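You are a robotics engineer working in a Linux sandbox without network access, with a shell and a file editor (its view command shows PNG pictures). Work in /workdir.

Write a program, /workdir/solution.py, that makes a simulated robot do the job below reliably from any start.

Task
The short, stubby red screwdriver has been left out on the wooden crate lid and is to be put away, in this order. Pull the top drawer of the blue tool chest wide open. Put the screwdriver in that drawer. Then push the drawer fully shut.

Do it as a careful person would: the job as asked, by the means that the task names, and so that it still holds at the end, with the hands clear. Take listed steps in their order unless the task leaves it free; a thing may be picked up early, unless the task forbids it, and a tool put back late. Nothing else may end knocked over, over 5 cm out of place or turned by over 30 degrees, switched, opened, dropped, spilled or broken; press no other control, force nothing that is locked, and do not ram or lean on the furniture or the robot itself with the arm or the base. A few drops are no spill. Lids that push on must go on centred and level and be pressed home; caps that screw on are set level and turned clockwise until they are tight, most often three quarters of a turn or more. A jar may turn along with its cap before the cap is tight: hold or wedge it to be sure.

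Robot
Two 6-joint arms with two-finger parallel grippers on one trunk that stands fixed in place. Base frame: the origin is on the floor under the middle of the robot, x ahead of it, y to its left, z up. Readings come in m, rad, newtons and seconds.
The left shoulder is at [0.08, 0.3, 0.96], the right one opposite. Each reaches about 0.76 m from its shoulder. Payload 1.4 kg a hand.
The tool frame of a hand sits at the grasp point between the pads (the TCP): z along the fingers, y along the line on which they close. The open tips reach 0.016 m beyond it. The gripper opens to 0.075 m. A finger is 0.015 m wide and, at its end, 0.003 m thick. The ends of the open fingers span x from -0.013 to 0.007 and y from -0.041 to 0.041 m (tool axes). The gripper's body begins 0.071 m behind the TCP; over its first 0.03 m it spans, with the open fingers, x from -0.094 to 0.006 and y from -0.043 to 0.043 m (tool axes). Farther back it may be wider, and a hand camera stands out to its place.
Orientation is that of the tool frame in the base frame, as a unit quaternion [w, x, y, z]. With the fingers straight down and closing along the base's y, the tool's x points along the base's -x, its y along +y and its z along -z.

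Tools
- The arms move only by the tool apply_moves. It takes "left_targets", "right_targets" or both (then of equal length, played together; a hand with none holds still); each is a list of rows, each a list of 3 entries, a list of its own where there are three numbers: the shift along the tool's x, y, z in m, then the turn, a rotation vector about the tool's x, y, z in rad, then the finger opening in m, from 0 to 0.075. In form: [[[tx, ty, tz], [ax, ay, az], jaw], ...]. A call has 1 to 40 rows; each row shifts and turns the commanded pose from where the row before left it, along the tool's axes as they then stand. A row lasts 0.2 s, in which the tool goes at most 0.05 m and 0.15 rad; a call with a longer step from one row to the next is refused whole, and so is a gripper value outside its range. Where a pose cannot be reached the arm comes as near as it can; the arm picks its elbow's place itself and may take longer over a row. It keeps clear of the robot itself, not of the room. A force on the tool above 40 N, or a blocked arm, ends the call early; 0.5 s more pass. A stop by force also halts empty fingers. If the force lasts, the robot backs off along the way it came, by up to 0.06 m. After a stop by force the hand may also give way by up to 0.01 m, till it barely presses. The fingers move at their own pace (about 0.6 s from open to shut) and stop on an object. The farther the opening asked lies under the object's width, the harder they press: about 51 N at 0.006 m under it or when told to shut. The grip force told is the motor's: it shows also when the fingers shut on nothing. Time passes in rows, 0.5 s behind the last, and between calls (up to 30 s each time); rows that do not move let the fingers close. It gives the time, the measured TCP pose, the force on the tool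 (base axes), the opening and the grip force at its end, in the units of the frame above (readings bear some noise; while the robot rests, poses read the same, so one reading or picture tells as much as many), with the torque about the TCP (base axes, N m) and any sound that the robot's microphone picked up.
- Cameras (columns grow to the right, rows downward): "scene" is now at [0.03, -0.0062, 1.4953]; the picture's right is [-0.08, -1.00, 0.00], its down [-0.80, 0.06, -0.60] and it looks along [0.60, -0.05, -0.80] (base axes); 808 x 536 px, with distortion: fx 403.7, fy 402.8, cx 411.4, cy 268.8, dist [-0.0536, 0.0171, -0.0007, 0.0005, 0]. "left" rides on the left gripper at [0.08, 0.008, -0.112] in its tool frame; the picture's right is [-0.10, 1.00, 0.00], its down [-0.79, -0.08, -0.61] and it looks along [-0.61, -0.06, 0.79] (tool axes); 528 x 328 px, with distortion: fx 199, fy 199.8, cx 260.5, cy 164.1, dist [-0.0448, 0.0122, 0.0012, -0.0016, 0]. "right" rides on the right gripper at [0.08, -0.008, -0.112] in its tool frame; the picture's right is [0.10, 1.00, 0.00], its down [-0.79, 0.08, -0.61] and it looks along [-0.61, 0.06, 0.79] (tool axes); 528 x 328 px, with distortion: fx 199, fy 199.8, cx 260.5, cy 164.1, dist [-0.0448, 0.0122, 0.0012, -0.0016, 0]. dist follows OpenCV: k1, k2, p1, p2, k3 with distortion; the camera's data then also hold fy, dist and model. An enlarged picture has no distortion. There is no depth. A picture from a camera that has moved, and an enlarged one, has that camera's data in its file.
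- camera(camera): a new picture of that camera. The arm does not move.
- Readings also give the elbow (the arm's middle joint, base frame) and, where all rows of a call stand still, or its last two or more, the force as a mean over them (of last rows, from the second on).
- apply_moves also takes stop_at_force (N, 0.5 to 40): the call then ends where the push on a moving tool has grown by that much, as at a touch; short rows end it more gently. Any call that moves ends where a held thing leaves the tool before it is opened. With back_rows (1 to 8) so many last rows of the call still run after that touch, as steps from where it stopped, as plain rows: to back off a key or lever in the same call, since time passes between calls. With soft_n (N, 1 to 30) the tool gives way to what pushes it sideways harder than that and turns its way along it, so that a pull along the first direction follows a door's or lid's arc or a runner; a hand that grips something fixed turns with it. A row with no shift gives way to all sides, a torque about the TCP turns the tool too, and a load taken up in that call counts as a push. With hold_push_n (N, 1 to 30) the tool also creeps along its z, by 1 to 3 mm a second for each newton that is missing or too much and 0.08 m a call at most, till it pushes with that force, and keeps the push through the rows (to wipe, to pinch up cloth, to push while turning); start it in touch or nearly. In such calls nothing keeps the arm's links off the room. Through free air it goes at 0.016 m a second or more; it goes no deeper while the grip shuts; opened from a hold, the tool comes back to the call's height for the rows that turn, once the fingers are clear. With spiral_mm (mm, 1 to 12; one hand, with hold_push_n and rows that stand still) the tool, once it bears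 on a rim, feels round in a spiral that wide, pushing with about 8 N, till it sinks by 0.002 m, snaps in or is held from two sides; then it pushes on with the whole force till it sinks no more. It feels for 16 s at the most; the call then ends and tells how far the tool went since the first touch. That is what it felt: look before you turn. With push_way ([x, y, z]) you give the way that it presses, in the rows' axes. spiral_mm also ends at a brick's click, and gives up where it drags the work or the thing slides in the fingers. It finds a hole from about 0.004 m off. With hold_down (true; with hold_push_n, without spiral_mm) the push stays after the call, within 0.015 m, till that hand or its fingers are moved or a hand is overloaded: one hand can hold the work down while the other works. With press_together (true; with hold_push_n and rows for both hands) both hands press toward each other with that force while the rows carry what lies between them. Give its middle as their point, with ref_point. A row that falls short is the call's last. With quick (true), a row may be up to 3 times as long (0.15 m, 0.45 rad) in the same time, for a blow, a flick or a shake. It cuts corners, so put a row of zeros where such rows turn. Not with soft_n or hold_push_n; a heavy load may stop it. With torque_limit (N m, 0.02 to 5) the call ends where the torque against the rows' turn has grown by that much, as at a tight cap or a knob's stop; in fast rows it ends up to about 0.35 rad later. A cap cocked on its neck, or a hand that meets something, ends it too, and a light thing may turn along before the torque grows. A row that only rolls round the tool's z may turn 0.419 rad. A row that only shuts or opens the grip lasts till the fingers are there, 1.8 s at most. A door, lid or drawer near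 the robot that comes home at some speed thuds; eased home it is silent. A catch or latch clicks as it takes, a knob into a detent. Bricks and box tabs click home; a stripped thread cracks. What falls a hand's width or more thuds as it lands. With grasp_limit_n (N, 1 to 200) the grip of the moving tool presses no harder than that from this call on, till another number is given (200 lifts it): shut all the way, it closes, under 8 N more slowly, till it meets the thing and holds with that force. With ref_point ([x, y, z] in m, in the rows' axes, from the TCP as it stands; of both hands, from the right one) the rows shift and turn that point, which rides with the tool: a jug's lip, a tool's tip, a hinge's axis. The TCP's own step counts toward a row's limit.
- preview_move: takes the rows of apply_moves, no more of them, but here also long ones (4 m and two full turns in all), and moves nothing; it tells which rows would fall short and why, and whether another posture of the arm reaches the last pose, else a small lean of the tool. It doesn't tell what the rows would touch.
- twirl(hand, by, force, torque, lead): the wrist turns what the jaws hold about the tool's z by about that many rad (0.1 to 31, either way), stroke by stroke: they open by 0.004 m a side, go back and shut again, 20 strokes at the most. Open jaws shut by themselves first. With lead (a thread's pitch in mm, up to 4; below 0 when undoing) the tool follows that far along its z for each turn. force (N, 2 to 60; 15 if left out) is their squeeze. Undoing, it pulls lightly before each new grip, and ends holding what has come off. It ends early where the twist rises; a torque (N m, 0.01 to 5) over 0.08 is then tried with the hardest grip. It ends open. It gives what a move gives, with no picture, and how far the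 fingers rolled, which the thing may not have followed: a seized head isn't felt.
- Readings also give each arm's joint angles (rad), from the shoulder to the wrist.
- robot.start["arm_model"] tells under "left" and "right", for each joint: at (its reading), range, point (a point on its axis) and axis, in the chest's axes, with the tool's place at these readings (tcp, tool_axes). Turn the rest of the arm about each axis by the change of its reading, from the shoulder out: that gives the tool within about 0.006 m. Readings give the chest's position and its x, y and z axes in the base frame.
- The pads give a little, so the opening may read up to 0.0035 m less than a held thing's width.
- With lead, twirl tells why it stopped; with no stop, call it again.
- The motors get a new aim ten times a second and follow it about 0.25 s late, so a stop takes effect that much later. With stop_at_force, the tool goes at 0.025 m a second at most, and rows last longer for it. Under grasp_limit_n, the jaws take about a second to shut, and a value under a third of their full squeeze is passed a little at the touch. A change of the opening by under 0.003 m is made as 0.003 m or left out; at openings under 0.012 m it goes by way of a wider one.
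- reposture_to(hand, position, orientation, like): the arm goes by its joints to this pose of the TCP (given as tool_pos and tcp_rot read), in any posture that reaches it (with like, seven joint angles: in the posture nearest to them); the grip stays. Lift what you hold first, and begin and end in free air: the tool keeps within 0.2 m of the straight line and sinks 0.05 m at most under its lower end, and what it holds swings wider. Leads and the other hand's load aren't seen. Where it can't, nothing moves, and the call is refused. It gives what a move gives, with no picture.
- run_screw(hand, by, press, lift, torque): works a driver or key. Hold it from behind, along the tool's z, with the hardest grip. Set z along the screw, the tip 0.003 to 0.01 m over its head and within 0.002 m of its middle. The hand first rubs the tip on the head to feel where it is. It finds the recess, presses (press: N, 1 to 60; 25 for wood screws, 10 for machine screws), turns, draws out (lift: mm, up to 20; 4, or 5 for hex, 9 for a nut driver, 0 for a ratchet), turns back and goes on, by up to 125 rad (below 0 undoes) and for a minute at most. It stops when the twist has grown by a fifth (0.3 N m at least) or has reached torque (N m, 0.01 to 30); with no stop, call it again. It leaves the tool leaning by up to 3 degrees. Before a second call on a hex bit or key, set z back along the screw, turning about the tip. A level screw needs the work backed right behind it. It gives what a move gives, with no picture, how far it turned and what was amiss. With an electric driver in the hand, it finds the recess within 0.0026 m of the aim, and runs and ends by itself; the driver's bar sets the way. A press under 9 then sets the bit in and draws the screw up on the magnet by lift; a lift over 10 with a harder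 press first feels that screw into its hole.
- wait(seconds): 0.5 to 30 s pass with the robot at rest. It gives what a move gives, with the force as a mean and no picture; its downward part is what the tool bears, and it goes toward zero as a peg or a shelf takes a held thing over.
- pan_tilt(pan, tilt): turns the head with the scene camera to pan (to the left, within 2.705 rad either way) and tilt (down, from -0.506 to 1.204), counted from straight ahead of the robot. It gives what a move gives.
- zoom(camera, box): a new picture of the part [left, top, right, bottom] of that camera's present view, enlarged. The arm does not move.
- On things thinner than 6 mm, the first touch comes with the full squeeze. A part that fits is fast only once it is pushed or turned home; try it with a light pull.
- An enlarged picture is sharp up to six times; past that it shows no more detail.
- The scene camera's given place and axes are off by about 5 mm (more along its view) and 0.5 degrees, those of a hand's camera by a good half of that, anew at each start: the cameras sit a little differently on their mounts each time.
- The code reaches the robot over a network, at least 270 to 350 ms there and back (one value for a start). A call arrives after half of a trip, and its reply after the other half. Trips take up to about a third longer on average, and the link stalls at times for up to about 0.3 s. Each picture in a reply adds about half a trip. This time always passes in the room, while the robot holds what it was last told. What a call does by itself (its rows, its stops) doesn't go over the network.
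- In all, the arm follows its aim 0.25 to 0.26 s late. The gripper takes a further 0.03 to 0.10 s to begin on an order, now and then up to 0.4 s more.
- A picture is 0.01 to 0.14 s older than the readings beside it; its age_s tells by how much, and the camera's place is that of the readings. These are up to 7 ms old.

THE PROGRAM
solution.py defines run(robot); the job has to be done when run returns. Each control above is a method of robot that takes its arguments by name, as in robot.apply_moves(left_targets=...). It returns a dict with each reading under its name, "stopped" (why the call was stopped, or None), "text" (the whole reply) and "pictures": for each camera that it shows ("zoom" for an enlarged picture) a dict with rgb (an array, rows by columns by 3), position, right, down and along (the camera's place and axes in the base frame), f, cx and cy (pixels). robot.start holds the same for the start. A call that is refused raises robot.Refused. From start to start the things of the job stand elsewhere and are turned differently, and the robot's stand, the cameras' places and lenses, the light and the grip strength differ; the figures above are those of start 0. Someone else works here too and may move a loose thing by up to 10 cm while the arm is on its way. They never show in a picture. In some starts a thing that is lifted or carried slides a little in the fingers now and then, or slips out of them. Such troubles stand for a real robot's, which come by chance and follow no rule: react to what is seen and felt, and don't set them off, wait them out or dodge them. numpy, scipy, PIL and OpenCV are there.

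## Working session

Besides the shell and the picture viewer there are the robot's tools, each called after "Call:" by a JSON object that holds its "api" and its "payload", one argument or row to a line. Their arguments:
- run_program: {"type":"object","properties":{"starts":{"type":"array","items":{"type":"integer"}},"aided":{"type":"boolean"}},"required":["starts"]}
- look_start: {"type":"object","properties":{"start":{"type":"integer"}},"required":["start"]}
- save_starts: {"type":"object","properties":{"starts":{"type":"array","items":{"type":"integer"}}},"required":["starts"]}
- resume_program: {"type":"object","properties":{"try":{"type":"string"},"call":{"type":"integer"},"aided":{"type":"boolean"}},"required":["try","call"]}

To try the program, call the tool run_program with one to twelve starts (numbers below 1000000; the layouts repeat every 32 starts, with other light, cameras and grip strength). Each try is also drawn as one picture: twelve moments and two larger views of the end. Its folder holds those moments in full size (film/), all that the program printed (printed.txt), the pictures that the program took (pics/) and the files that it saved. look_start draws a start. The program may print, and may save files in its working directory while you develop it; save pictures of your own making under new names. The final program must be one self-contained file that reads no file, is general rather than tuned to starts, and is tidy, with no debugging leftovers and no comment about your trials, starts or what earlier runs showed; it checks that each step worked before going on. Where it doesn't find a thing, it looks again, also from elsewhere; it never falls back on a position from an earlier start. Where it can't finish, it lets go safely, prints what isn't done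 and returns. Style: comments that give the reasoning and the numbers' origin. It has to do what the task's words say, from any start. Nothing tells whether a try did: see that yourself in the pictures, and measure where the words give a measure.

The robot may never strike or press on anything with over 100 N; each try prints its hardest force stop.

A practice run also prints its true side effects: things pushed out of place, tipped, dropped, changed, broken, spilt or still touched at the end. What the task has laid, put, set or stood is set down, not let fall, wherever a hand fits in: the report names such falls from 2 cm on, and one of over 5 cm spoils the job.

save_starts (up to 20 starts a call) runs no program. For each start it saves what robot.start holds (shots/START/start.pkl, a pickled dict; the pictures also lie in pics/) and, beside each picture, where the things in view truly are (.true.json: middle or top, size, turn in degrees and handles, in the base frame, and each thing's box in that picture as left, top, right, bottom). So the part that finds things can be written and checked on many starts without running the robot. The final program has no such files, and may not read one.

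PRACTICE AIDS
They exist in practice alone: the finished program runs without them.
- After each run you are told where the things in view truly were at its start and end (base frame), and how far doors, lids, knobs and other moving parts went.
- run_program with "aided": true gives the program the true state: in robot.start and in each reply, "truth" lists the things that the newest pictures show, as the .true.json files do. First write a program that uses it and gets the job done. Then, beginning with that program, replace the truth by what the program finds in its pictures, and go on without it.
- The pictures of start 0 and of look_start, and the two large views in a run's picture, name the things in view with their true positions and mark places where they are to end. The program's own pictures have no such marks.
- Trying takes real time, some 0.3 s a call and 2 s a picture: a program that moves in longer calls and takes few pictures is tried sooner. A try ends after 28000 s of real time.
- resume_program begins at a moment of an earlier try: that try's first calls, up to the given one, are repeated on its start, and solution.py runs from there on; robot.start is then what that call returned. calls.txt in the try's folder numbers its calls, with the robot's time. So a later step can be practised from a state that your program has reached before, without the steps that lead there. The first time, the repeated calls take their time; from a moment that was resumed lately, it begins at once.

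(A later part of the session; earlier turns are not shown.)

Call:
{"api": "run_program", "payload": {
  "starts": [2,3,5,6,7,8,9,10,11,12]
}}

```text
start 2: the program ran to its end; ended at 160 s after 95 calls; force stops 0; side effects: none; picture: runs/012_start2/film.png
truly, at the start (base frame, m): top tool chest drawer middle [0.961, -0.26, 0.872], slid to 0.0 (shut 0.0, open 0.375); stubby screwdriver middle [0.685, 0.384, 0.816], turned -96.0 degrees
truly, at the end (base frame, m): top tool chest drawer middle [0.961, -0.26, 0.872], slid to 0.0004 (shut 0.0, open 0.375); stubby screwdriver middle [0.958, -0.055, 0.869], turned -108.0 degrees; adjustable spanner middle [0.64, 0.734, 0.808], turned -65.0 degrees
truly, parts that move: top tool chest drawer slides from 0 (shut) to 375 (open) mm: 0 at the start, 0 to 375 on the way, 0.4 at the end; second tool chest drawer slides from 0 (shut) to 375 (open) mm: 0 at the start, 0 to 0 on the way, 0 at the end; third tool chest drawer slides from 0 (shut) to 375 (open) mm: 0 at the start, 0 to 0 on the way, 0 at the end; fourth tool chest drawer slides from 0 (shut) to 375 (open) mm: 0 at the start, 0 to 0 on the way, 0 at the end; bronze bush slides from 0 (shut) to 12 (open) mm: 0 at the start, 0 to 0 on the way, 0 at the end; press button slides from 0 (shut) to 6 (open) mm: -0 at the start, -0 to -0 on the way, -0 at the end; press ram slides from 0 (shut) to 60 (open) mm: -0 at the start, -0 to -0 on the way, -0 at the end
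The screwdriver is in the top drawer, and the drawer is shut.

start 3: the program ran to its end; ended at 166 s after 98 calls; force stops 0; side effects: none; picture: runs/012_start3/film.png
truly, at the start (base frame, m): top tool chest drawer middle [0.961, -0.26, 0.872], slid to 0.0 (shut 0.0, open 0.375); stubby screwdriver middle [0.66, 0.424, 0.816], turned 139.0 degrees
truly, at the end (base frame, m): top tool chest drawer middle [0.961, -0.26, 0.872], slid to 0.0004 (shut 0.0, open 0.375); stubby screwdriver middle [0.967, -0.058, 0.868], turned 116.0 degrees; top tool chest drawer inside top [1.051, -0.26, 0.852], turned -90.0 degrees; adjustable spanner middle [0.692, 0.71, 0.808], turned -65.0 degrees
truly, parts that move: top tool chest drawer slides from 0 (shut) to 375 (open) mm: 0 at the start, 0 to 375 on the way, 0.4 at the end; second tool chest drawer slides from 0 (shut) to 375 (open) mm: 0 at the start, 0 to 0 on the way, 0 at the end; third tool chest drawer slides from 0 (shut) to 375 (open) mm: 0 at the start, 0 to 0 on the way, 0 at the end; fourth tool chest drawer slides from 0 (shut) to 375 (open) mm: 0 at the start, 0 to 0 on the way, 0 at the end; bronze bush slides from 0 (shut) to 12 (open) mm: 0 at the start, 0 to 0 on the way, 0 at the end; press button slides from 0 (shut) to 6 (open) mm: -0 at the start, -0 to -0 on the way, -0 at the end; press ram slides from 0 (shut) to 60 (open) mm: -0 at the start, -0 to -0 on the way, -0 at the end
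The screwdriver is in the top drawer, and the drawer is shut.

start 5: the program ran to its end; ended at 184 s after 104 calls; force stops 0; side effects: none; picture: runs/012_start5/film.png
truly, at the start (base frame, m): top tool chest drawer middle [0.961, -0.26, 0.872], slid to 0.0 (shut 0.0, open 0.375); stubby screwdriver middle [0.625, 0.488, 0.816], turned -145.0 degrees; adjustable spanner middle [0.64, 0.676, 0.808], turned -65.0 degrees
truly, at the end (base frame, m): top tool chest drawer middle [0.961, -0.26, 0.872], slid to 0.0001 (shut 0.0, open 0.375); stubby screwdriver middle [0.951, -0.012, 0.865], turned 109.0 degrees; adjustable spanner middle [0.64, 0.676, 0.808], turned -65.0 degrees
truly, parts that move: top tool chest drawer slides from 0 (shut) to 375 (open) mm: 0 at the start, 0 to 375 on the way, 0.1 at the end; second tool chest drawer slides from 0 (shut) to 375 (open) mm: 0 at the start, 0 to 0 on the way, 0 at the end; third tool chest drawer slides from 0 (shut) to 375 (open) mm: 0 at the start, 0 to 0 on the way, 0 at the end; fourth tool chest drawer slides from 0 (shut) to 375 (open) mm: 0 at the start, 0 to 0 on the way, 0 at the end; bronze bush slides from 0 (shut) to 12 (open) mm: 0 at the start, 0 to 0 on the way, 0 at the end; press button slides from 0 (shut) to 6 (open) mm: -0 at the start, -0 to -0 on the way, -0 at the end; press ram slides from 0 (shut) to 60 (open) mm: -0 at the start, -0 to -0 on the way, -0 at the end
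The screwdriver is in the top drawer, and the drawer is shut.

start 6: the program ran to its end; ended at 151 s after 88 calls; force stops 0; side effects: none; picture: runs/012_start6/film.png
truly, at the start (base frame, m): top tool chest drawer middle [0.961, -0.36, 0.872], slid to 0.0 (shut 0.0, open 0.375); adjustable spanner middle [0.64, 0.647, 0.808], turned -65.0 degrees; steel parts dish middle [0.78, 0.517, 0.821], turned -90.0 degrees
truly, at the end (base frame, m): top tool chest drawer middle [0.961, -0.36, 0.872], slid to 0.0003 (shut 0.0, open 0.375); stubby screwdriver middle [0.974, -0.121, 0.868], turned -92.0 degrees; adjustable spanner middle [0.64, 0.647, 0.808], turned -65.0 degrees; steel parts dish middle [0.78, 0.517, 0.821], turned -90.0 degrees
truly, parts that move: top tool chest drawer slides from 0 (shut) to 375 (open) mm: 0 at the start, 0 to 375 on the way, 0.3 at the end; second tool chest drawer slides from 0 (shut) to 375 (open) mm: 0 at the start, 0 to 0 on the way, 0 at the end; third tool chest drawer slides from 0 (shut) to 375 (open) mm: 0 at the start, 0 to 0 on the way, 0 at the end; fourth tool chest drawer slides from 0 (shut) to 375 (open) mm: 0 at the start, 0 to 0 on the way, 0 at the end; bronze bush slides from 0 (shut) to 12 (open) mm: 0 at the start, 0 to 0 on the way, 0 at the end; press button slides from 0 (shut) to 6 (open) mm: -0 at the start, -0 to -0 on the way, -0 at the end; press ram slides from 0 (shut) to 60 (open) mm: -0 at the start, -0 to -0 on the way, -0 at the end
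The screwdriver is in the top drawer, and the drawer is shut.

start 7: the program ran to its end; ended at 157 s after 89 calls; force stops 2, the hardest at 40 N; side effects: none; picture: runs/012_start7/film.png
truly, at the start (base frame, m): top tool chest drawer middle [0.911, -0.21, 0.872], slid to 0.0 (shut 0.0, open 0.375); stubby screwdriver middle [0.614, 0.485, 0.816], turned -112.0 degrees; bronze bush middle [0.8, 0.45, 0.832], slid to 0.0 (shut 0.0, open 0.012); rod gland middle [0.8, 0.45, 0.815], turned -90.0 degrees
truly, at the end (base frame, m): top tool chest drawer middle [0.911, -0.21, 0.872], slid to 0.0001 (shut 0.0, open 0.375); stubby screwdriver middle [0.941, -0.003, 0.868], turned 108.0 degrees; nut driver middle [0.835, -0.212, 0.975], turned -91.0 degrees; steel parts dish middle [0.73, 0.664, 0.821], turned -90.0 degrees; bronze bush middle [0.8, 0.45, 0.832], slid to 0.0 (shut 0.0, open 0.012); rod gland middle [0.8, 0.45, 0.815], turned -90.0 degrees
truly, parts that move: top tool chest drawer slides from 0 (shut) to 375 (open) mm: 0 at the start, 0 to 375 on the way, 0.1 at the end; bronze bush slides from 0 (shut) to 12 (open) mm: 0 at the start, 0 to 0 on the way, 0 at the end; second tool chest drawer slides from 0 (shut) to 375 (open) mm: 0 at the start, 0 to 0 on the way, 0 at the end; third tool chest drawer slides from 0 (shut) to 375 (open) mm: 0 at the start, 0 to 0 on the way, 0 at the end; fourth tool chest drawer slides from 0 (shut) to 375 (open) mm: 0 at the start, 0 to 0 on the way, 0 at the end; press button slides from 0 (shut) to 6 (open) mm: -0 at the start, -0 to -0 on the way, -0 at the end; press ram slides from 0 (shut) to 60 (open) mm: -0 at the start, -0 to -0 on the way, -0 at the end
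The screwdriver is in the top drawer, and the drawer is shut.

start 8: the program ran to its end; ended at 163 s after 100 calls; force stops 0; side effects: none; picture: runs/012_start8/film.png
truly, at the start (base frame, m): top tool chest drawer middle [0.911, -0.26, 0.872], slid to 0.0 (shut 0.0, open 0.375); stubby screwdriver middle [0.639, 0.349, 0.816], turned -125.0 degrees; bronze bush middle [0.8, 0.4, 0.832], slid to 0.0 (shut 0.0, open 0.012); rod gland middle [0.8, 0.4, 0.815], turned -90.0 degrees; nut driver middle [0.835, -0.262, 0.975], turned -91.0 degrees
truly, at the end (base frame, m): top tool chest drawer middle [0.911, -0.26, 0.872], slid to 0.0003 (shut 0.0, open 0.375); stubby screwdriver middle [0.902, -0.032, 0.869], turned 93.0 degrees; adjustable spanner middle [0.656, 0.71, 0.808], turned -65.0 degrees; nut driver middle [0.835, -0.262, 0.975], turned -91.0 degrees
truly, parts that move: top tool chest drawer slides from 0 (shut) to 375 (open) mm: 0 at the start, 0 to 375 on the way, 0.3 at the end; bronze bush slides from 0 (shut) to 12 (open) mm: 0 at the start, 0 to 0 on the way, 0 at the end; second tool chest drawer slides from 0 (shut) to 375 (open) mm: 0 at the start, 0 to 0 on the way, 0 at the end; third tool chest drawer slides from 0 (shut) to 375 (open) mm: 0 at the start, 0 to 0 on the way, 0 at the end; fourth tool chest drawer slides from 0 (shut) to 375 (open) mm: 0 at the start, 0 to 0 on the way, 0 at the end; press ram slides from 0 (shut) to 60 (open) mm: -0 at the start, -0 to -0 on the way, -0 at the end; press button slides from 0 (shut) to 6 (open) mm: -0 at the start, -0 to -0 on the way, -0 at the end
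The screwdriver is in the top drawer, and the drawer is shut.

start 9: the program ran to its end; ended at 306 s after 174 calls; force stops 1, the hardest at 40 N; side effects: none; picture: runs/012_start9/film.png
truly, at the start (base frame, m): top tool chest drawer middle [0.961, -0.21, 0.872], slid to 0.0 (shut 0.0, open 0.375); stubby screwdriver middle [0.662, 0.521, 0.816], turned 137.0 degrees
truly, at the end (base frame, m): top tool chest drawer middle [0.961, -0.21, 0.872], slid to -0.0 (shut 0.0, open 0.375); stubby screwdriver middle [0.965, -0.032, 0.869], turned 100.0 degrees; top tool chest drawer inside top [1.051, -0.21, 0.852], turned -90.0 degrees
truly, parts that move: top tool chest drawer slides from 0 (shut) to 375 (open) mm: 0 at the start, 0 to 375 on the way, -0 at the end; second tool chest drawer slides from 0 (shut) to 375 (open) mm: 0 at the start, 0 to 0 on the way, 0 at the end; third tool chest drawer slides from 0 (shut) to 375 (open) mm: 0 at the start, 0 to 0 on the way, 0 at the end; fourth tool chest drawer slides from 0 (shut) to 375 (open) mm: 0 at the start, 0 to 0 on the way, 0 at the end; bronze bush slides from 0 (shut) to 12 (open) mm: 0 at the start, 0 to 0 on the way, 0 at the end; press button slides from 0 (shut) to 6 (open) mm: -0 at the start, -0 to -0 on the way, -0 at the end; press ram slides from 0 (shut) to 60 (open) mm: -0 at the start, -0 to -0 on the way, -0 at the end
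The screwdriver is in the top drawer, and the drawer is shut.

start 10: the program ran to its end; ended at 152 s after 92 calls; force stops 0; side effects: none; picture: runs/012_start10/film.png
truly, at the start (base frame, m): top tool chest drawer middle [0.961, -0.26, 0.872], slid to 0.0 (shut 0.0, open 0.375); stubby screwdriver middle [0.642, 0.374, 0.816], turned -66.0 degrees
truly, at the end (base frame, m): top tool chest drawer middle [0.961, -0.26, 0.872], slid to 0.0001 (shut 0.0, open 0.375); stubby screwdriver middle [0.966, -0.044, 0.869], turned -86.0 degrees
truly, parts that move: top tool chest drawer slides from 0 (shut) to 375 (open) mm: 0 at the start, 0 to 375 on the way, 0.1 at the end; second tool chest drawer slides from 0 (shut) to 375 (open) mm: 0 at the start, 0 to 0 on the way, 0 at the end; third tool chest drawer slides from 0 (shut) to 375 (open) mm: 0 at the start, 0 to 0 on the way, 0 at the end; fourth tool chest drawer slides from 0 (shut) to 375 (open) mm: 0 at the start, 0 to 0 on the way, 0 at the end; bronze bush slides from 0 (shut) to 12 (open) mm: 0 at the start, 0 to 0 on the way, 0 at the end; press button slides from 0 (shut) to 6 (open) mm: -0 at the start, -0 to -0 on the way, -0 at the end; press ram slides from 0 (shut) to 60 (open) mm: -0 at the start, -0 to -0 on the way, -0 at the end
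The screwdriver is in the top drawer, and the drawer is shut.

start 11: the program ran to its end; ended at 162 s after 102 calls; force stops 0; side effects: none; picture: runs/012_start11/film.png
truly, at the start (base frame, m): top tool chest drawer middle [0.961, -0.26, 0.872], slid to 0.0 (shut 0.0, open 0.375); stubby screwdriver middle [0.728, 0.403, 0.816], turned 8.0 degrees; adjustable spanner middle [0.64, 0.675, 0.808], turned -65.0 degrees
truly, at the end (base frame, m): top tool chest drawer middle [0.961, -0.26, 0.872], slid to 0.0001 (shut 0.0, open 0.375); stubby screwdriver middle [0.938, -0.054, 0.868], turned -86.0 degrees; adjustable spanner middle [0.64, 0.675, 0.808], turned -65.0 degrees; steel parts dish middle [0.78, 0.545, 0.821], turned -90.0 degrees
truly, parts that move: top tool chest drawer slides from 0 (shut) to 375 (open) mm: 0 at the start, 0 to 375 on the way, 0.1 at the end; second tool chest drawer slides from 0 (shut) to 375 (open) mm: 0 at the start, 0 to 0 on the way, 0 at the end; third tool chest drawer slides from 0 (shut) to 375 (open) mm: 0 at the start, 0 to 0 on the way, 0 at the end; fourth tool chest drawer slides from 0 (shut) to 375 (open) mm: 0 at the start, 0 to 0 on the way, 0 at the end; bronze bush slides from 0 (shut) to 12 (open) mm: 0 at the start, 0 to 0 on the way, 0 at the end; press button slides from 0 (shut) to 6 (open) mm: -0 at the start, -0 to -0 on the way, -0 at the end; press ram slides from 0 (shut) to 60 (open) mm: -0 at the start, -0 to -0 on the way, -0 at the end
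The screwdriver is in the top drawer, and the drawer is shut.

start 12: the program ran to its end; ended at 286 s after 169 calls; force stops 2, the hardest at 47 N; side effects: none; picture: runs/012_start12/film.png
truly, at the start (base frame, m): top tool chest drawer middle [0.961, -0.36, 0.872], slid to 0.0 (shut 0.0, open 0.375); stubby screwdriver middle [0.662, 0.379, 0.816], turned 71.0 degrees; adjustable spanner middle [0.683, 0.61, 0.808], turned -65.0 degrees
truly, at the end (base frame, m): top tool chest drawer middle [0.961, -0.36, 0.872], slid to 0.0005 (shut 0.0, open 0.375); stubby screwdriver middle [0.931, -0.11, 0.861], turned 116.0 degrees; adjustable spanner middle [0.683, 0.61, 0.808], turned -65.0 degrees
truly, parts that move: top tool chest drawer slides from 0 (shut) to 375 (open) mm: 0 at the start, 0 to 375 on the way, 0.5 at the end; second tool chest drawer slides from 0 (shut) to 375 (open) mm: 0 at the start, 0 to 0 on the way, 0 at the end; third tool chest drawer slides from 0 (shut) to 375 (open) mm: 0 at the start, 0 to 0 on the way, 0 at the end; fourth tool chest drawer slides from 0 (shut) to 375 (open) mm: 0 at the start, 0 to 0 on the way, 0 at the end; bronze bush slides from 0 (shut) to 12 (open) mm: 0 at the start, 0 to 0 on the way, 0 at the end; press button slides from 0 (shut) to 6 (open) mm: -0 at the start, -0 to -0 on the way, -0 at the end; press ram slides from 0 (shut) to 60 (open) mm: -0 at the start, -0 to -0 on the way, -0 at the end
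The screwdriver is in the top drawer, and the drawer is shut.
```

```bash
cd /workdir; ls; ls dev; ls runs; cat dev/lg.sh; cat dev/build.sh
```

```text
dev
pics
runs
shots
solution.py
start0
build.sh
cam.py
env.py
kin.py
lg.sh
mont.py
p00_head.py
p05_const.py
p10_geom.py
p20_shape.py
p30_cam.py
p40_see.py
p50_arm.py
p60_plan.py
p65_dbg.py
p70_job.py
t1.py
t10.py
t11.py
t12.py
t13.py
t14.py
t15.py
t16.py
t17.py
t18.py
t19.py
t2.py
t20.py
t21.py
t22.py
t23.py
t24.py
t3.py
t4.py
t5.py
t6.py
t7.py
t8.py
t9.py
u.py
vs.py
x_regrasp.py
003_start0
004_start0
005_start0
006_start0
007_start0
008_start0
008_start1
008_start2
009_start1
009_start16
009_start18
009_start2
009_start23
009_start24
009_start3
009_start4
009_start5
009_start9
010_start1
011_start0
011_start16
011_start23
011_start4
012_start10
012_start11
012_start12
012_start2
012_start3
012_start5
012_start6
012_start7
012_start8
012_start9
#!/bin/bash
# notes and unusual stops only
for d in "$@"; do echo "== $d"; grep -v -E '^ +[lr] t.*gap [0-9.]+ *$' $d/log.txt | grep -v -E 'rough chest|as much as was asked' | sed 's/  */ /g' | cut -c1-${W:-230}; done
#!/bin/bash
# build.sh [final]
cd /workdir
if [ "$1" = final ]; then cat $(ls dev/p[0-9]*.py | grep -v dbg) | grep -v '# DBG$' > solution.py
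else cat dev/p[0-9]*.py > solution.py; fi
python3 -c "import ast;ast.parse(open('/workdir/solution.py').read())" && wc -l solution.py
```

```bash
cd /workdir; cat dev/p00_head.py dev/p05_const.py dev/p10_geom.py dev/p20_shape.py dev/p30_cam.py
```

```text
from itertools import product

import cv2
import numpy as np
from scipy.optimize import least_squares, minimize
from scipy.spatial.transform import Rotation

# ---------------------------------------------------------------- the things' sizes (m)

# Tool chest, measured on enlarged pictures and by touch. Each pull is an angle strip
# with a lip that hangs down; "the pull" below is the middle of the top lip's front.
PULL_HEIGHT = 0.912     # above the floor
PULL_LENGTH = 0.585
LIP_HEIGHT = 0.022
PULL_SPACING = 0.093    # from one drawer to the next
FACE_BEHIND = 0.028     # from the pull to the drawer's face
TRAVEL = 0.375          # from shut to the runners' stop
INSIDE_FRONT = 0.047    # from the pull to the drawer's inside
INSIDE_HALF_WIDTH = 0.304
DRAWER_FLOOR, SIDE_TOP, FRONT_TOP = 0.852, 0.916, 0.928

# Crate lid: a panel, framed by battens and a front board that stand 18 mm proud.
PANEL, BOARD = 0.800, 0.818

# Screwdriver: rings as (distance from the butt, half width, colour up to the next ring).
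RED, BLACK, STEEL = 1, 2, 3
PROFILE = [(0.000, 0.0040, RED), (0.003, 0.0125, RED), (0.007, 0.0158, RED),
           (0.0085, 0.0167, BLACK), (0.022, 0.0165, BLACK), (0.029, 0.0157, BLACK),
           (0.040, 0.0128, RED), (0.044, 0.0122, RED), (0.048, 0.0137, RED),
           (0.050, 0.0127, RED), (0.053, 0.0030, STEEL), (0.080, 0.0027, BLACK),
           (0.095, 0.0013, BLACK)]
GRIP_AT = 0.021         # the middle of the handle's thick part, from the butt
AXIS_HEIGHT = 0.0165    # of its axis over what it lies on


REST_DIP = np.radians(7)  # it lies on its taper, with the tip down

# The hand.
WIDE = 0.075            # the gripper's full opening
RELEASE = 0.044         # frees the 33 mm handle without spreading far
PAD = np.array([-0.002, 0.0, 0.007])  # on the handle's axis: the tips reach 9 mm past it
HOVER = 0.06            # from here the hand's camera sees the whole screwdriver
CREEP = 0.003           # one step when feeling; about 1 N downward on these soft joints
ENTRY = 0.15            # the straight way into the drawer
# Heights that a travelling hand keeps above. The clutter on the lid is up to 45 mm high,
# and an outstretched hand can hang 40 mm below its command.
OVER_LID, OVER_RIM = PANEL + 0.085, FRONT_TOP + 0.045
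ALL_WAYS = np.radians(np.arange(0, 360, 15))
# ---------------------------------------------------------------- geometry

UP = np.array([0.0, 0.0, 1.0])


def unit(v):
    v = np.asarray(v, float)
    return v / np.linalg.norm(v)


def turn(axis, angle):
    return Rotation.from_rotvec(unit(axis) * angle).as_matrix()


def level(heading):
    """The level unit vector with this heading."""
    return np.array([np.cos(heading), np.sin(heading), 0.0])


def wrap(angle):
    return (angle + np.pi) % (2 * np.pi) - np.pi


def angle_between(R0, R1):
    return np.linalg.norm(Rotation.from_matrix(R0.T @ R1).as_rotvec())


def descend(cost, start, step, **options):
    """A local minimum of a cost that has no useful gradient."""
    simplex = start + step * np.eye(len(start) + 1, len(start), -1)
    return minimize(cost, start, method="Nelder-Mead",
                    options={"initial_simplex": simplex, "maxfev": 350, **options})


def aim(heading, pitch, roll=0.0):
    """Tool axes with the fingers along a heading, pitched below level and rolled.

    With no roll the jaws close level and the camera hangs below the hand.
    """
    ahead = np.array([[0, 0, 1], [0, 1, 0], [-1, 0, 0]], float)
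    return turn(UP, heading) @ turn([0, 1, 0], pitch) @ ahead @ turn(UP, roll)


class Kinematics:
    """One arm: a yaw joint, three parallel pitch joints, a wrist swing and a roll."""

    def __init__(self, start, hand):
        model = start["arm_model"][hand]
        self.used = [i for i, a in enumerate(model["axis"]) if np.linalg.norm(a) > 0.5]
        origin, axes = np.array(start["chest position"]), np.array(start["chest axes"]).T
        self.at = np.array(model["at"])[self.used]
        self.range = np.array(model["range"])[self.used]
        self.points = np.array(model["point"])[self.used] @ axes.T + origin
        self.axes = np.array([unit(model["axis"][i]) for i in self.used]) @ axes.T
        self.tcp = axes @ np.array(model["tcp"]) + origin
        self.tool = Rotation.from_matrix(axes @ np.array(model["tool_axes"]).T).as_matrix()
        # The link lengths are read off a posture that lies flat in the x-z plane.
        self.flat = np.array([0.0, *self.at[1:4], np.pi / 2, 0.0])
        p, R, points, axes = self.chain(self.flat)
        self.base, shoulder, elbow, wrist = points[:4]
        centre = points[5] + axes[5] * ((points[4] - points[5]) @ axes[5])
        self.centre_in_tool = R.T @ (centre - p)
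        self.shoulder = shoulder - self.base
        links = np.array([elbow - shoulder, wrist - elbow, R[:, 2] * ((centre - wrist) @ R[:, 2])])
        self.lengths = np.linalg.norm(links, axis=1)
        self.slopes = np.arctan2(-links[:, 2], links[:, 0])
        self.signs = np.sign([axes[0][2], axes[4] @ R[:, 0], axes[5] @ R[:, 2]])

    def chain(self, q):
        R, shift, points, axes = np.eye(3), np.zeros(3), [], []
        for point, axis, change in zip(self.points, self.axes, q - self.at):
            points.append(R @ point + shift)
            axes.append(R @ axis)
            step = turn(axis, change)
            shift = shift + R @ (point - step @ point)
            R = R @ step
        return R @ self.tcp + shift, R @ self.tool, np.array(points), np.array(axes)

    def forward(self, q):
        return self.chain(q)[:2]

    def inverse(self, p, R):
        """Joint angles (elbow up) for a pose, and the room left to the nearest limit.

        The room is in rad; 1 cm of unused arm's length counts as 0.1 rad.
        """
        centre = p + R @ self.centre_in_tool - self.base
        heading = np.arctan2(centre[1], centre[0])
        out = level(heading)
        side = np.array([-out[1], out[0], 0.0])
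        swing = np.arcsin(np.clip(R[:, 2] @ side, -1, 1))
        slope = np.arctan2(-R[2, 2], R[:, 2] @ out)
        upper, fore, last = self.lengths
        x = centre @ out - self.shoulder[0] - last * np.cos(slope)
        z = centre[2] - self.shoulder[2] + last * np.sin(slope)
        span = np.hypot(x, z)
        bend = np.arccos(np.clip((span**2 - upper**2 - fore**2) / (2 * upper * fore), -1, 1))
        first = np.arctan2(-z, x) - np.arctan2(fore * np.sin(bend), upper + fore * np.cos(bend))
        hinge = -np.sin(slope) * out - np.cos(slope) * UP
        roll = np.arctan2(-(R[:, 1] @ hinge), R[:, 0] @ hinge)
        changes = np.array([first, first + bend, slope]) - self.slopes
        q = self.flat + [self.signs[0] * heading, changes[0], changes[1] - changes[0],
                         wrap(changes[2] - changes[1]), -self.signs[1] * swing,
                         self.signs[2] * roll]
        room = min((q - self.range[:, 0]).min(), (self.range[:, 1] - q).min(),
                   10 * (upper + fore - span))
        return q, room


def hand_outline(gap):
    """Points on the hand's outline in the tool frame, at most 1 cm apart.

    The fingers' ends, the body and the camera's place are from the data sheet; the
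    rest is measured on enlarged side views of the hand.
    """
    edges = []
    # x, z and thickness at the corners of a finger, which is a three-cornered plate
    corners = [(0.007, -0.066, 0.025), (0.007, -0.045, 0.025), (0.007, 0.016, 0.003),
               (-0.010, 0.016, 0.003), (-0.060, -0.037, 0.020), (-0.097, -0.048, 0.025),
               (-0.097, -0.066, 0.025)]
    for s in (-1, 1):
        edges.append([(x, s * (gap / 2 + thick), z) for x, z, thick in corners])
    for z in (-0.066, -0.090):  # the slide that carries the fingers
        edges.append([(0.006, -0.045, z), (0.006, 0.045, z), (-0.097, 0.045, z),
                      (-0.097, -0.045, z), (0.006, -0.045, z)])
    ring = np.linspace(0, 2 * np.pi, 9)
    for z, r in ((-0.11, 0.032), (-0.13, 0.032), (-0.15, 0.045), (-0.18, 0.06), (-0.22, 0.06)):
        edges.append([(-0.044 + r * np.cos(a), r * np.sin(a), z) for a in ring])  # motor, wrist
    for y in (-0.018, 0.018):  # the camera and its stalk
        edges.append([(0.0, y / 2, -0.120), (0.070, y, -0.120), (0.085, y, -0.107),
                      (0.100, y, -0.122), (0.085, y, -0.137)])
    points = []
    for edge in edges:
        edge = np.array(edge)
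        for a, b in zip(edge[:-1], edge[1:]):
            points.append(np.linspace(a, b, int(np.linalg.norm(b - a) / 0.01) + 2))
    return np.vstack(points)


def finger_tips(gap):
    """The outer corners of the fingers' ends in the tool frame."""
    return np.array([(x, y, 0.016) for x in (-0.010, 0.007)
                     for y in (-gap / 2 - 0.003, gap / 2 + 0.003)])


def lowest(points, p, R):
    """The height of the lowest of these tool-frame points with the tool at a pose."""
    return p[2] + (points @ R[2]).min()


def across(heading, lean, tilt):
    """Tool axes for jaws that close across a rod lying along the heading.

    From fingers straight down, `lean` swings them toward the heading (the camera
    then sinks) and `tilt` rolls the hand about the rod.
    """
    return turn(level(heading), tilt) @ aim(heading, np.pi / 2 - lean)


# ---------------------------------------------------------------- cameras

def camera_axes(pic):
    return np.array([pic["right"], pic["down"], pic["along"]], float).T


def rays(pic, pixels):
    """Base-frame directions through pixels, scaled to one unit along the view."""
    matrix = np.array([[pic["f"], 0, pic["cx"]], [0, pic.get("fy", pic["f"]), pic["cy"]], [0, 0, 1]])
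    flat = cv2.undistortPoints(np.asarray(pixels, float).reshape(-1, 1, 2), matrix,
                               np.asarray(pic.get("dist", np.zeros(5)), float)).reshape(-1, 2)
    return np.c_[flat, np.ones(len(flat))] @ camera_axes(pic).T


def at_height(pic, pixels, z):
    """Where the rays through pixels meet the level plane at this height."""
    d = rays(pic, pixels)
    return pic["position"] + d * ((z - pic["position"][2]) / d[:, 2:])


def project(pic, points):
    """Pixels of base-frame points; points far outside the view stay outside."""
    local = (np.asarray(points, float) - pic["position"]) @ camera_axes(pic)
    depth = np.maximum(local[..., 2], 1e-3)
    x, y = np.clip(local[..., 0] / depth, -3, 3), np.clip(local[..., 1] / depth, -3, 3)
    if "dist" in pic:
        k1, k2, p1, p2, k3 = pic["dist"]
        r = x * x + y * y
        gain = 1 + r * (k1 + r * (k2 + r * k3))
        x, y = (x * gain + 2 * p1 * x * y + p2 * (r + 2 * x * x),
                y * gain + 2 * p2 * x * y + p1 * (r + 2 * y * y))
    return np.stack([pic["f"] * x + pic["cx"], pic.get("fy", pic["f"]) * y + pic["cy"]], -1)


def sample(pic, image, points):
    """The image's values where a 2-d grid of base-frame points shows; 0 outside it."""
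    uv = project(pic, points).astype(np.float32)
    return cv2.remap(image, uv[..., 0], uv[..., 1], cv2.INTER_LINEAR)
```

```bash
cd /workdir; cat dev/p40_see.py dev/p50_arm.py
```

```text
# ---------------------------------------------------------------- finding things

def soft(x):
    """A smooth step from 0 to 1 as x passes from about -2 to 2."""
    return 1 / (1 + np.exp(-np.clip(x, -20, 20)))


def log_colours(rgb):
    """Logs of the channels: their differences hardly change with the brightness."""
    return np.moveaxis(np.log(cv2.GaussianBlur(rgb.astype(np.float32), (0, 0), 0.7) + 10), -1, 0)


def redness(rgb):
    """Near 1 on the handle's red: log R/G is 0.75 there, and 0.4 where it is overexposed.
    Wood and brass come to 0.35 as well, but have much more green than blue."""
    r, g, b = log_colours(rgb)
    return soft((r - g - np.maximum(g - b - 0.1, 0) - 0.34) / 0.05)


def blueness(rgb):
    """Log B/R: some 0.8 higher on the chest's paint than on bare metal in any light."""
    r, _, b = log_colours(rgb)
    return b - r


class Chest:
    """The shut top drawer's pull, and the chest's axes: inward, to the left and up."""

    def __init__(self, pull, heading):
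        self.pull, self.heading = pull, heading
        self.axes = turn(UP, heading)
        self.inward, self.left = self.axes[:, 0], self.axes[:, 1]

    def front(self, sideways, heights):
        """A grid of points on the plane of the lips, from the pull."""
        return self.pull + sideways[None, :, None] * self.left + heights[:, None, None] * UP


def spot_chest(pic):
    """Roughly where the chest is: the upright plane on which the four top lips show
    as bare metal with blue paint below, each at its height. None if there is none."""
    blue = blueness(pic["rgb"])
    sideways = np.arange(-0.8, 0.8, 0.01)
    lips = -PULL_SPACING * np.arange(4)
    heights = np.r_[lips, lips - LIP_HEIGHT / 2 - 0.012]
    best, chest = 0.4 * PULL_LENGTH / 0.01, None
    for heading in np.radians(np.arange(-20, 21, 2)):
        for x in np.arange(0.5, 1.1, 0.005):
            guess = Chest(np.array([x, -0.2, PULL_HEIGHT]), heading)
            seen = sample(pic, blue, guess.front(sideways, heights))
            match = np.clip((seen[4:] - seen[:4]) / 0.5, -1, 1)
            if match.mean(0).sum() > best:
                best = match.mean(0).sum()
                window = np.convolve(match[0] - 0.3, np.ones(round(PULL_LENGTH / 0.01)), "same")
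                chest = Chest(guess.pull + sideways[window.argmax()] * guess.left, heading)
    return chest


def measure_chest(pic, rough):
    """Place the chest by the lower corners of its top lip. They are level and a known
    length apart, which fixes range and heading. None if the lip isn't seen whole."""
    sideways, heights = np.arange(-0.38, 0.38, 0.001), np.arange(0.010, -0.036, -0.0005)
    blue = sample(pic, blueness(pic["rgb"]), rough.front(sideways, heights))
    metal, paint = np.percentile(blue[:, abs(sideways) < 0.2], [15, 85])
    blue = soft(10 * ((blue - metal) / max(paint - metal, 0.3) - 0.5))
    edge = (1 - blue[:-8]) * blue[8:]  # metal, and paint 4 mm lower
    columns = np.flatnonzero((edge.max(0) > 0.5) & (abs(sideways) < 0.26))
    if len(columns) < 300:
        return None
    lower = (heights[:-8] - 0.002) @ edge[:, columns]**2 / (edge[:, columns]**2).sum(0)
    line = least_squares(lambda c: np.polyval(c, sideways[columns]) - lower, [0, np.median(lower)],
                         loss="soft_l1", f_scale=0.0005).x
    rows = np.round((heights[0] - np.polyval(line, sideways) - 0.005) / 0.0005).astype(int)
    on_lip = cv2.blur(blue, (1, 7))[np.clip(rows, 0, len(heights) - 1), np.arange(len(sideways))]
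    middle = len(sideways) // 2
    painted = np.flatnonzero(np.convolve(on_lip, np.ones(5) / 5, "same") > 0.5)
    if not (painted < middle).any() or not (painted > middle).any():
        return None
    ends = sideways[[painted[painted < middle].max(), painted[painted > middle].min()]]
    corners = rough.pull + ends[:, None] * rough.left + np.polyval(line, ends)[:, None] * UP
    if abs(PULL_LENGTH / (ends[1] - ends[0]) - 1) > 0.05:
        return None
    downward = (corners - pic["position"]) / (pic["position"][2] - corners[:, 2:])
    right, left = pic["position"] + downward * PULL_LENGTH / np.linalg.norm(downward[1] - downward[0])
    along = left - right
    return Chest((left + right) / 2 + LIP_HEIGHT / 2 * UP, np.arctan2(-along[0], along[1]))


def lying(heading):
    """The screwdriver's axes where it rests on something level."""
    return turn(UP, heading) @ turn([0, 1, 0], REST_DIP)


class Screwdriver:
    """A pose: the point on the axis to grip at, and axes (to the tip, sideways, up)."""

    def __init__(self, grip, axes):
        self.grip, self.axes = grip, axes

    @property
    def heading(self):
        return np.arctan2(self.axes[1, 0], self.axes[0, 0])

    def relative_to(self, p, R):
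        return Screwdriver(R.T @ (self.grip - p), R.T @ self.axes)

    def carried_to(self, p, R):
        return Screwdriver(p + R @ self.grip, R @ self.axes)

    def between_pads(self):
        """This tool-frame pose as shut jaws force it to be: centred and square to them."""
        ahead = unit(self.axes[:, 0] * [1, 0, 1])
        sideways = np.array([0, -np.sign(ahead[0]), 0])
        return Screwdriver(self.grip * [1, 0, 1], np.c_[ahead, sideways, np.cross(ahead, sideways)])

    def rings(self):
        """Surface points, ring by ring. The section is a rounded square."""
        a = np.linspace(0, 2 * np.pi, 16, endpoint=False)
        section = np.c_[0 * a, np.cos(a), np.sin(a)]
        section /= np.linalg.norm(section, ord=2.6, axis=1, keepdims=True)
        along, width = np.array(PROFILE)[:, :2].T
        local = width[:, None, None] * section + (along - GRIP_AT)[:, None, None] * [1, 0, 0]
        return self.grip + local @ self.axes.T


class Match:
    """Scores screwdriver poses by drawing them over the part of a picture round a place."""

    def __init__(self, pic, place, size):
        self.pic, self.size = pic, size
        half = 0.09 * pic["f"] / max((place - pic["position"]) @ pic["along"], 0.03)
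        self.corner, self.scale = project(pic, place) - half, size / (2 * half)
        warp = np.c_[np.eye(2) * self.scale, -self.corner * self.scale]
        rgb = cv2.GaussianBlur(pic["rgb"], (0, 0), max(0.3, 0.4 / self.scale))
        rgb = cv2.warpAffine(rgb, warp, (size, size), borderValue=(200, 200, 200))
        self.red = redness(rgb)
        # The black grip, sheen and all, is under 0.75 as bright as the red beside it.
        # Shadows on the wood are as dark, but browner; the red's own green and blue,
        # equal in white light, tell the colour cast.
        r, g, b = log_colours(rgb)
        bright, cast = (np.average(c, weights=self.red + 1e-9) for c in (rgb[..., 0], g - b))
        dark = soft((0.75 - rgb.max(2) / bright) / 0.05) * soft((0.05 + 1.3 * cast - r + b) / 0.04)
        dark *= 1 - self.red
        # Dark counts for less than red either way: fingers are dark too.
        shown = cv2.warpAffine(np.ones(pic["rgb"].shape[:2]), warp, (size, size))
        self.gains = {RED: shown * (2 * self.red - 1 + 0.4 * dark), BLACK: shown * (1.3 * dark - 0.7)}

    def draw(self, thing):
        corners = np.round((project(self.pic, thing.rings()) - self.corner) * self.scale * 16)
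        corners = np.clip(corners, -1e5, 1e5).astype(np.int32)
        viewer = (self.pic["position"] - thing.grip) @ thing.axes[:, 0] + GRIP_AT
        labels = np.zeros((self.size, self.size), np.uint8)
        for k in sorted(range(len(PROFILE) - 1),
                        key=lambda k: -abs((PROFILE[k][0] + PROFILE[k + 1][0]) / 2 - viewer)):
            hull = cv2.convexHull(corners[k:k + 2].reshape(-1, 2))
            cv2.fillConvexPoly(labels, hull, PROFILE[k][2], shift=4)
        return labels

    def score(self, thing):
        labels = self.draw(thing)
        return sum(gain[labels == colour].sum() for colour, gain in self.gains.items())

    def quality(self, thing):
        """From 0 to 1: how well the red parts and, as far as it shows, the grip agree."""
        labels = self.draw(thing)
        red, black = labels == RED, labels == BLACK
        overlap = self.red[red].sum() / max(np.maximum(self.red, red).sum(), 1)
        slack = 0.3 * red.sum() + 1
        return overlap * ((self.gains[BLACK][black] >= 0).sum() + slack) / (black.sum() + slack)

    def centred(self, thing, free):
        """The pose shifted so that its red parts lie on the red within some 3 cm of them."""
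        grid = np.moveaxis(np.mgrid[:self.size, :self.size][::-1], 0, -1)
        for _ in range(2):
            drawn = self.draw(thing) == RED
            if not drawn.any():
                break
            middle = grid[drawn].mean(0)
            weights = self.red * np.exp(-((grid - middle)**2).sum(-1) / (0.3 * self.size)**2)
            seen = np.tensordot(weights, grid, 2) / (weights.sum() + 1e-9)
            pixel = project(self.pic, thing.grip) + (seen - middle) / self.scale
            depth = (thing.grip - self.pic["position"]) @ self.pic["along"]
            grip = (self.pic["position"] + depth * rays(self.pic, pixel) if free
                    else at_height(self.pic, pixel, thing.grip[2]))
            thing = Screwdriver(grip[0], thing.axes)
        return thing

    def refine(self, thing, free):
        """The best pose near this one. Unless free, it keeps its height and slope."""
        sight = unit(thing.grip - self.pic["position"])
        ways = np.c_[camera_axes(self.pic)[:, :2], 2 * sight] if free else np.diag([1, 1, 0])
        # Seen end on, the picture tells little of the axis; this holds it in place then.
        stiffness = 0.002 * self.red.sum()

        def pose(v):
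            yaw, dip = 0.1 * v[3], 0.1 * v[4] * free
            return Screwdriver(thing.grip + 0.004 * ways @ v[:3],
                               turn(UP, yaw) @ thing.axes @ turn([0, 1, 0], dip))

        def cost(v):
            return stiffness * (v[3]**2 + v[4]**2) - self.score(pose(v))

        return pose(descend(cost, np.zeros(5), 1, xatol=0.05, fatol=0.5).x)


def red_spots(pic, near, radius):
    """Places at the height of `near`, and within a radius of it, that show as red
    patches of a size that the handle's ends could have; the largest comes first."""
    mask = (redness(pic["rgb"]) > 0.5).astype(np.uint8)
    _, _, stats, centres = cv2.connectedComponentsWithStats(mask)
    spots = []
    for pixels, place in zip(stats[1:, cv2.CC_STAT_AREA], at_height(pic, centres, near[2])[1:]):
        depth = (place - pic["position"]) @ pic["along"]
        area = pixels * (depth / pic["f"])**2  # the butt seen square on is 9 cm2
        if depth > 0 and np.linalg.norm(place - near) < radius and 0.4e-4 < area < 40e-4:
            spots.append((area, place))
    return [place for _, place in sorted(spots, key=lambda spot: -spot[0])]


def fit_screwdriver(pic, place, attitudes, free=False):
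    """The screwdriver near a place in an enlarged picture, with axes near one of those
    given; None if nothing fits. True fits have a quality of 0.5 to 0.9."""
    match = Match(pic, place, 130)
    guesses = [match.centred(Screwdriver(place, axes), free) for axes in attitudes]
    guesses.sort(key=match.score, reverse=True)
    thing = max((match.refine(guess, free) for guess in guesses[:4]), key=match.score)
    match = Match(pic, thing.grip, 300)
    thing = match.refine(match.refine(thing, free), free)
    return thing if match.quality(thing) > 0.4 else None


# ---------------------------------------------------------------- moving

class Arm:
    """Moves one arm. Rows count from the commanded pose, so that is kept here beside
    the measured one (p, R), which trails it by up to a centimetre."""

    def __init__(self, robot, hand):
        self.robot, self.hand = robot, hand
        self.kinematics = Kinematics(robot.start, hand)
        self.read(robot.start)
        self.command, self.jaw = (self.p, self.R), WIDE
        self.load = np.zeros((0, 3))  # the outline of what it holds, in the tool frame

    def read(self, reply):
        self.p = np.array(reply[f"{self.hand}_tool_pos"])
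        self.R = Rotation.from_quat(np.roll(reply[f"{self.hand}_tcp_rot"], -1)).as_matrix()
        self.force = np.array(reply[f"{self.hand}_force"])
        self.gap = reply[f"{self.hand}_finger_gap"]

    def play(self, poses, step=0.03, **options):
        """Run straight from pose to pose, in rows of at most this step and 0.12 rad.
        False if the robot cut the move short."""
        rows, (p, R) = [], self.command
        for goal, axes in poses:
            spin = Rotation.from_matrix(R.T @ axes).as_rotvec()
            count = int(max(np.linalg.norm(goal - p) / step, np.linalg.norm(spin) / 0.12)) + 1
            for _ in range(count):
                rows.append([(R.T @ (goal - p) / count).tolist(), (spin / count).tolist(), self.jaw])
                R = R @ Rotation.from_rotvec(spin / count).as_matrix()
            p, R = goal, axes
        for first in range(0, len(rows), 40):
            reply = self.robot.apply_moves(**{f"{self.hand}_targets": rows[first:first + 40]},
                                           **options)
            self.read(reply)
            trace(self, p, reply)  # DBG
            if reply["stopped"] or "out of reach" in reply["text"]:
                # The command is then set back to where the tool got.
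                self.command = self.p, R if angle_between(R, self.R) < 0.04 else self.R
                return False
        self.command = p, R
        return True

    def shift(self, by, **options):
        return self.play([(self.command[0] + by, self.command[1])], **options)

    def set_jaws(self, opening):
        self.jaw = float(opening)
        self.play([self.command] * 4)  # they take 0.6 s and may start 0.5 s late

    def travel(self, p, R, floor):
        """Go to a pose by turning the joints evenly, which can't leave their ranges. On
        the way the shoulder lifts the hand and its load till they clear the floor given."""
        outline = np.vstack([hand_outline(self.jaw), self.load])
        first, last = (self.kinematics.inverse(*pose)[0] for pose in (self.command, (p, R)))
        poses = []
        for q in np.linspace(first, last, int(abs(last - first).max() / 0.06) + 2):
            pose = self.kinematics.forward(q)
            while lowest(outline, *pose) < floor and q[1] > first[1] - 1:
                q[1] -= 0.01
                pose = self.kinematics.forward(q)
            poses.append(pose)
        return self.play(poses + [(p, R)])

    def step_to(self, p):
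        """Add to the command what is missing to this place. While the hand keeps moving
        the same way its lag stays the same, and it arrives within a millimetre or two."""
        self.shift(p - self.p, step=0.01)

    def feel(self, way, limit, steps, **options):
        """Creep one way, at most to the level of a limit. True if something stopped the hand.

        Friction hides a light touch in the force readings, but the soft joints show it:
        so many steps then bring less than one.
        """
        left = [(limit - self.p) @ way]
        while left[-1] > 0:
            self.shift(CREEP * way, **options)
            left.append((limit - self.p) @ way)
            if len(left) > steps and left[-steps - 1] - left[-1] < CREEP:
                return True
        return False

    def feel_down(self, expected):
        """Downward a step adds only 1 N, and a joint that turns back can cost two."""
        return self.feel(-UP, expected - 0.025 * UP, 4)

    def feel_along(self, way, expected):
        """Along the arm a step adds 6 N or more, so the touch has to end sooner."""
        return self.feel(way, expected + 0.03 * way, 2, stop_at_force=14)

    def rise(self, height):
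        """Lift a hand that presses lightly on something off it, by about this much."""
        target = self.p[2] + height - CREEP / 2
        self.shift(3 * CREEP * UP)
        for _ in range(8):
            if self.p[2] < target:
                self.shift(CREEP * UP)
```

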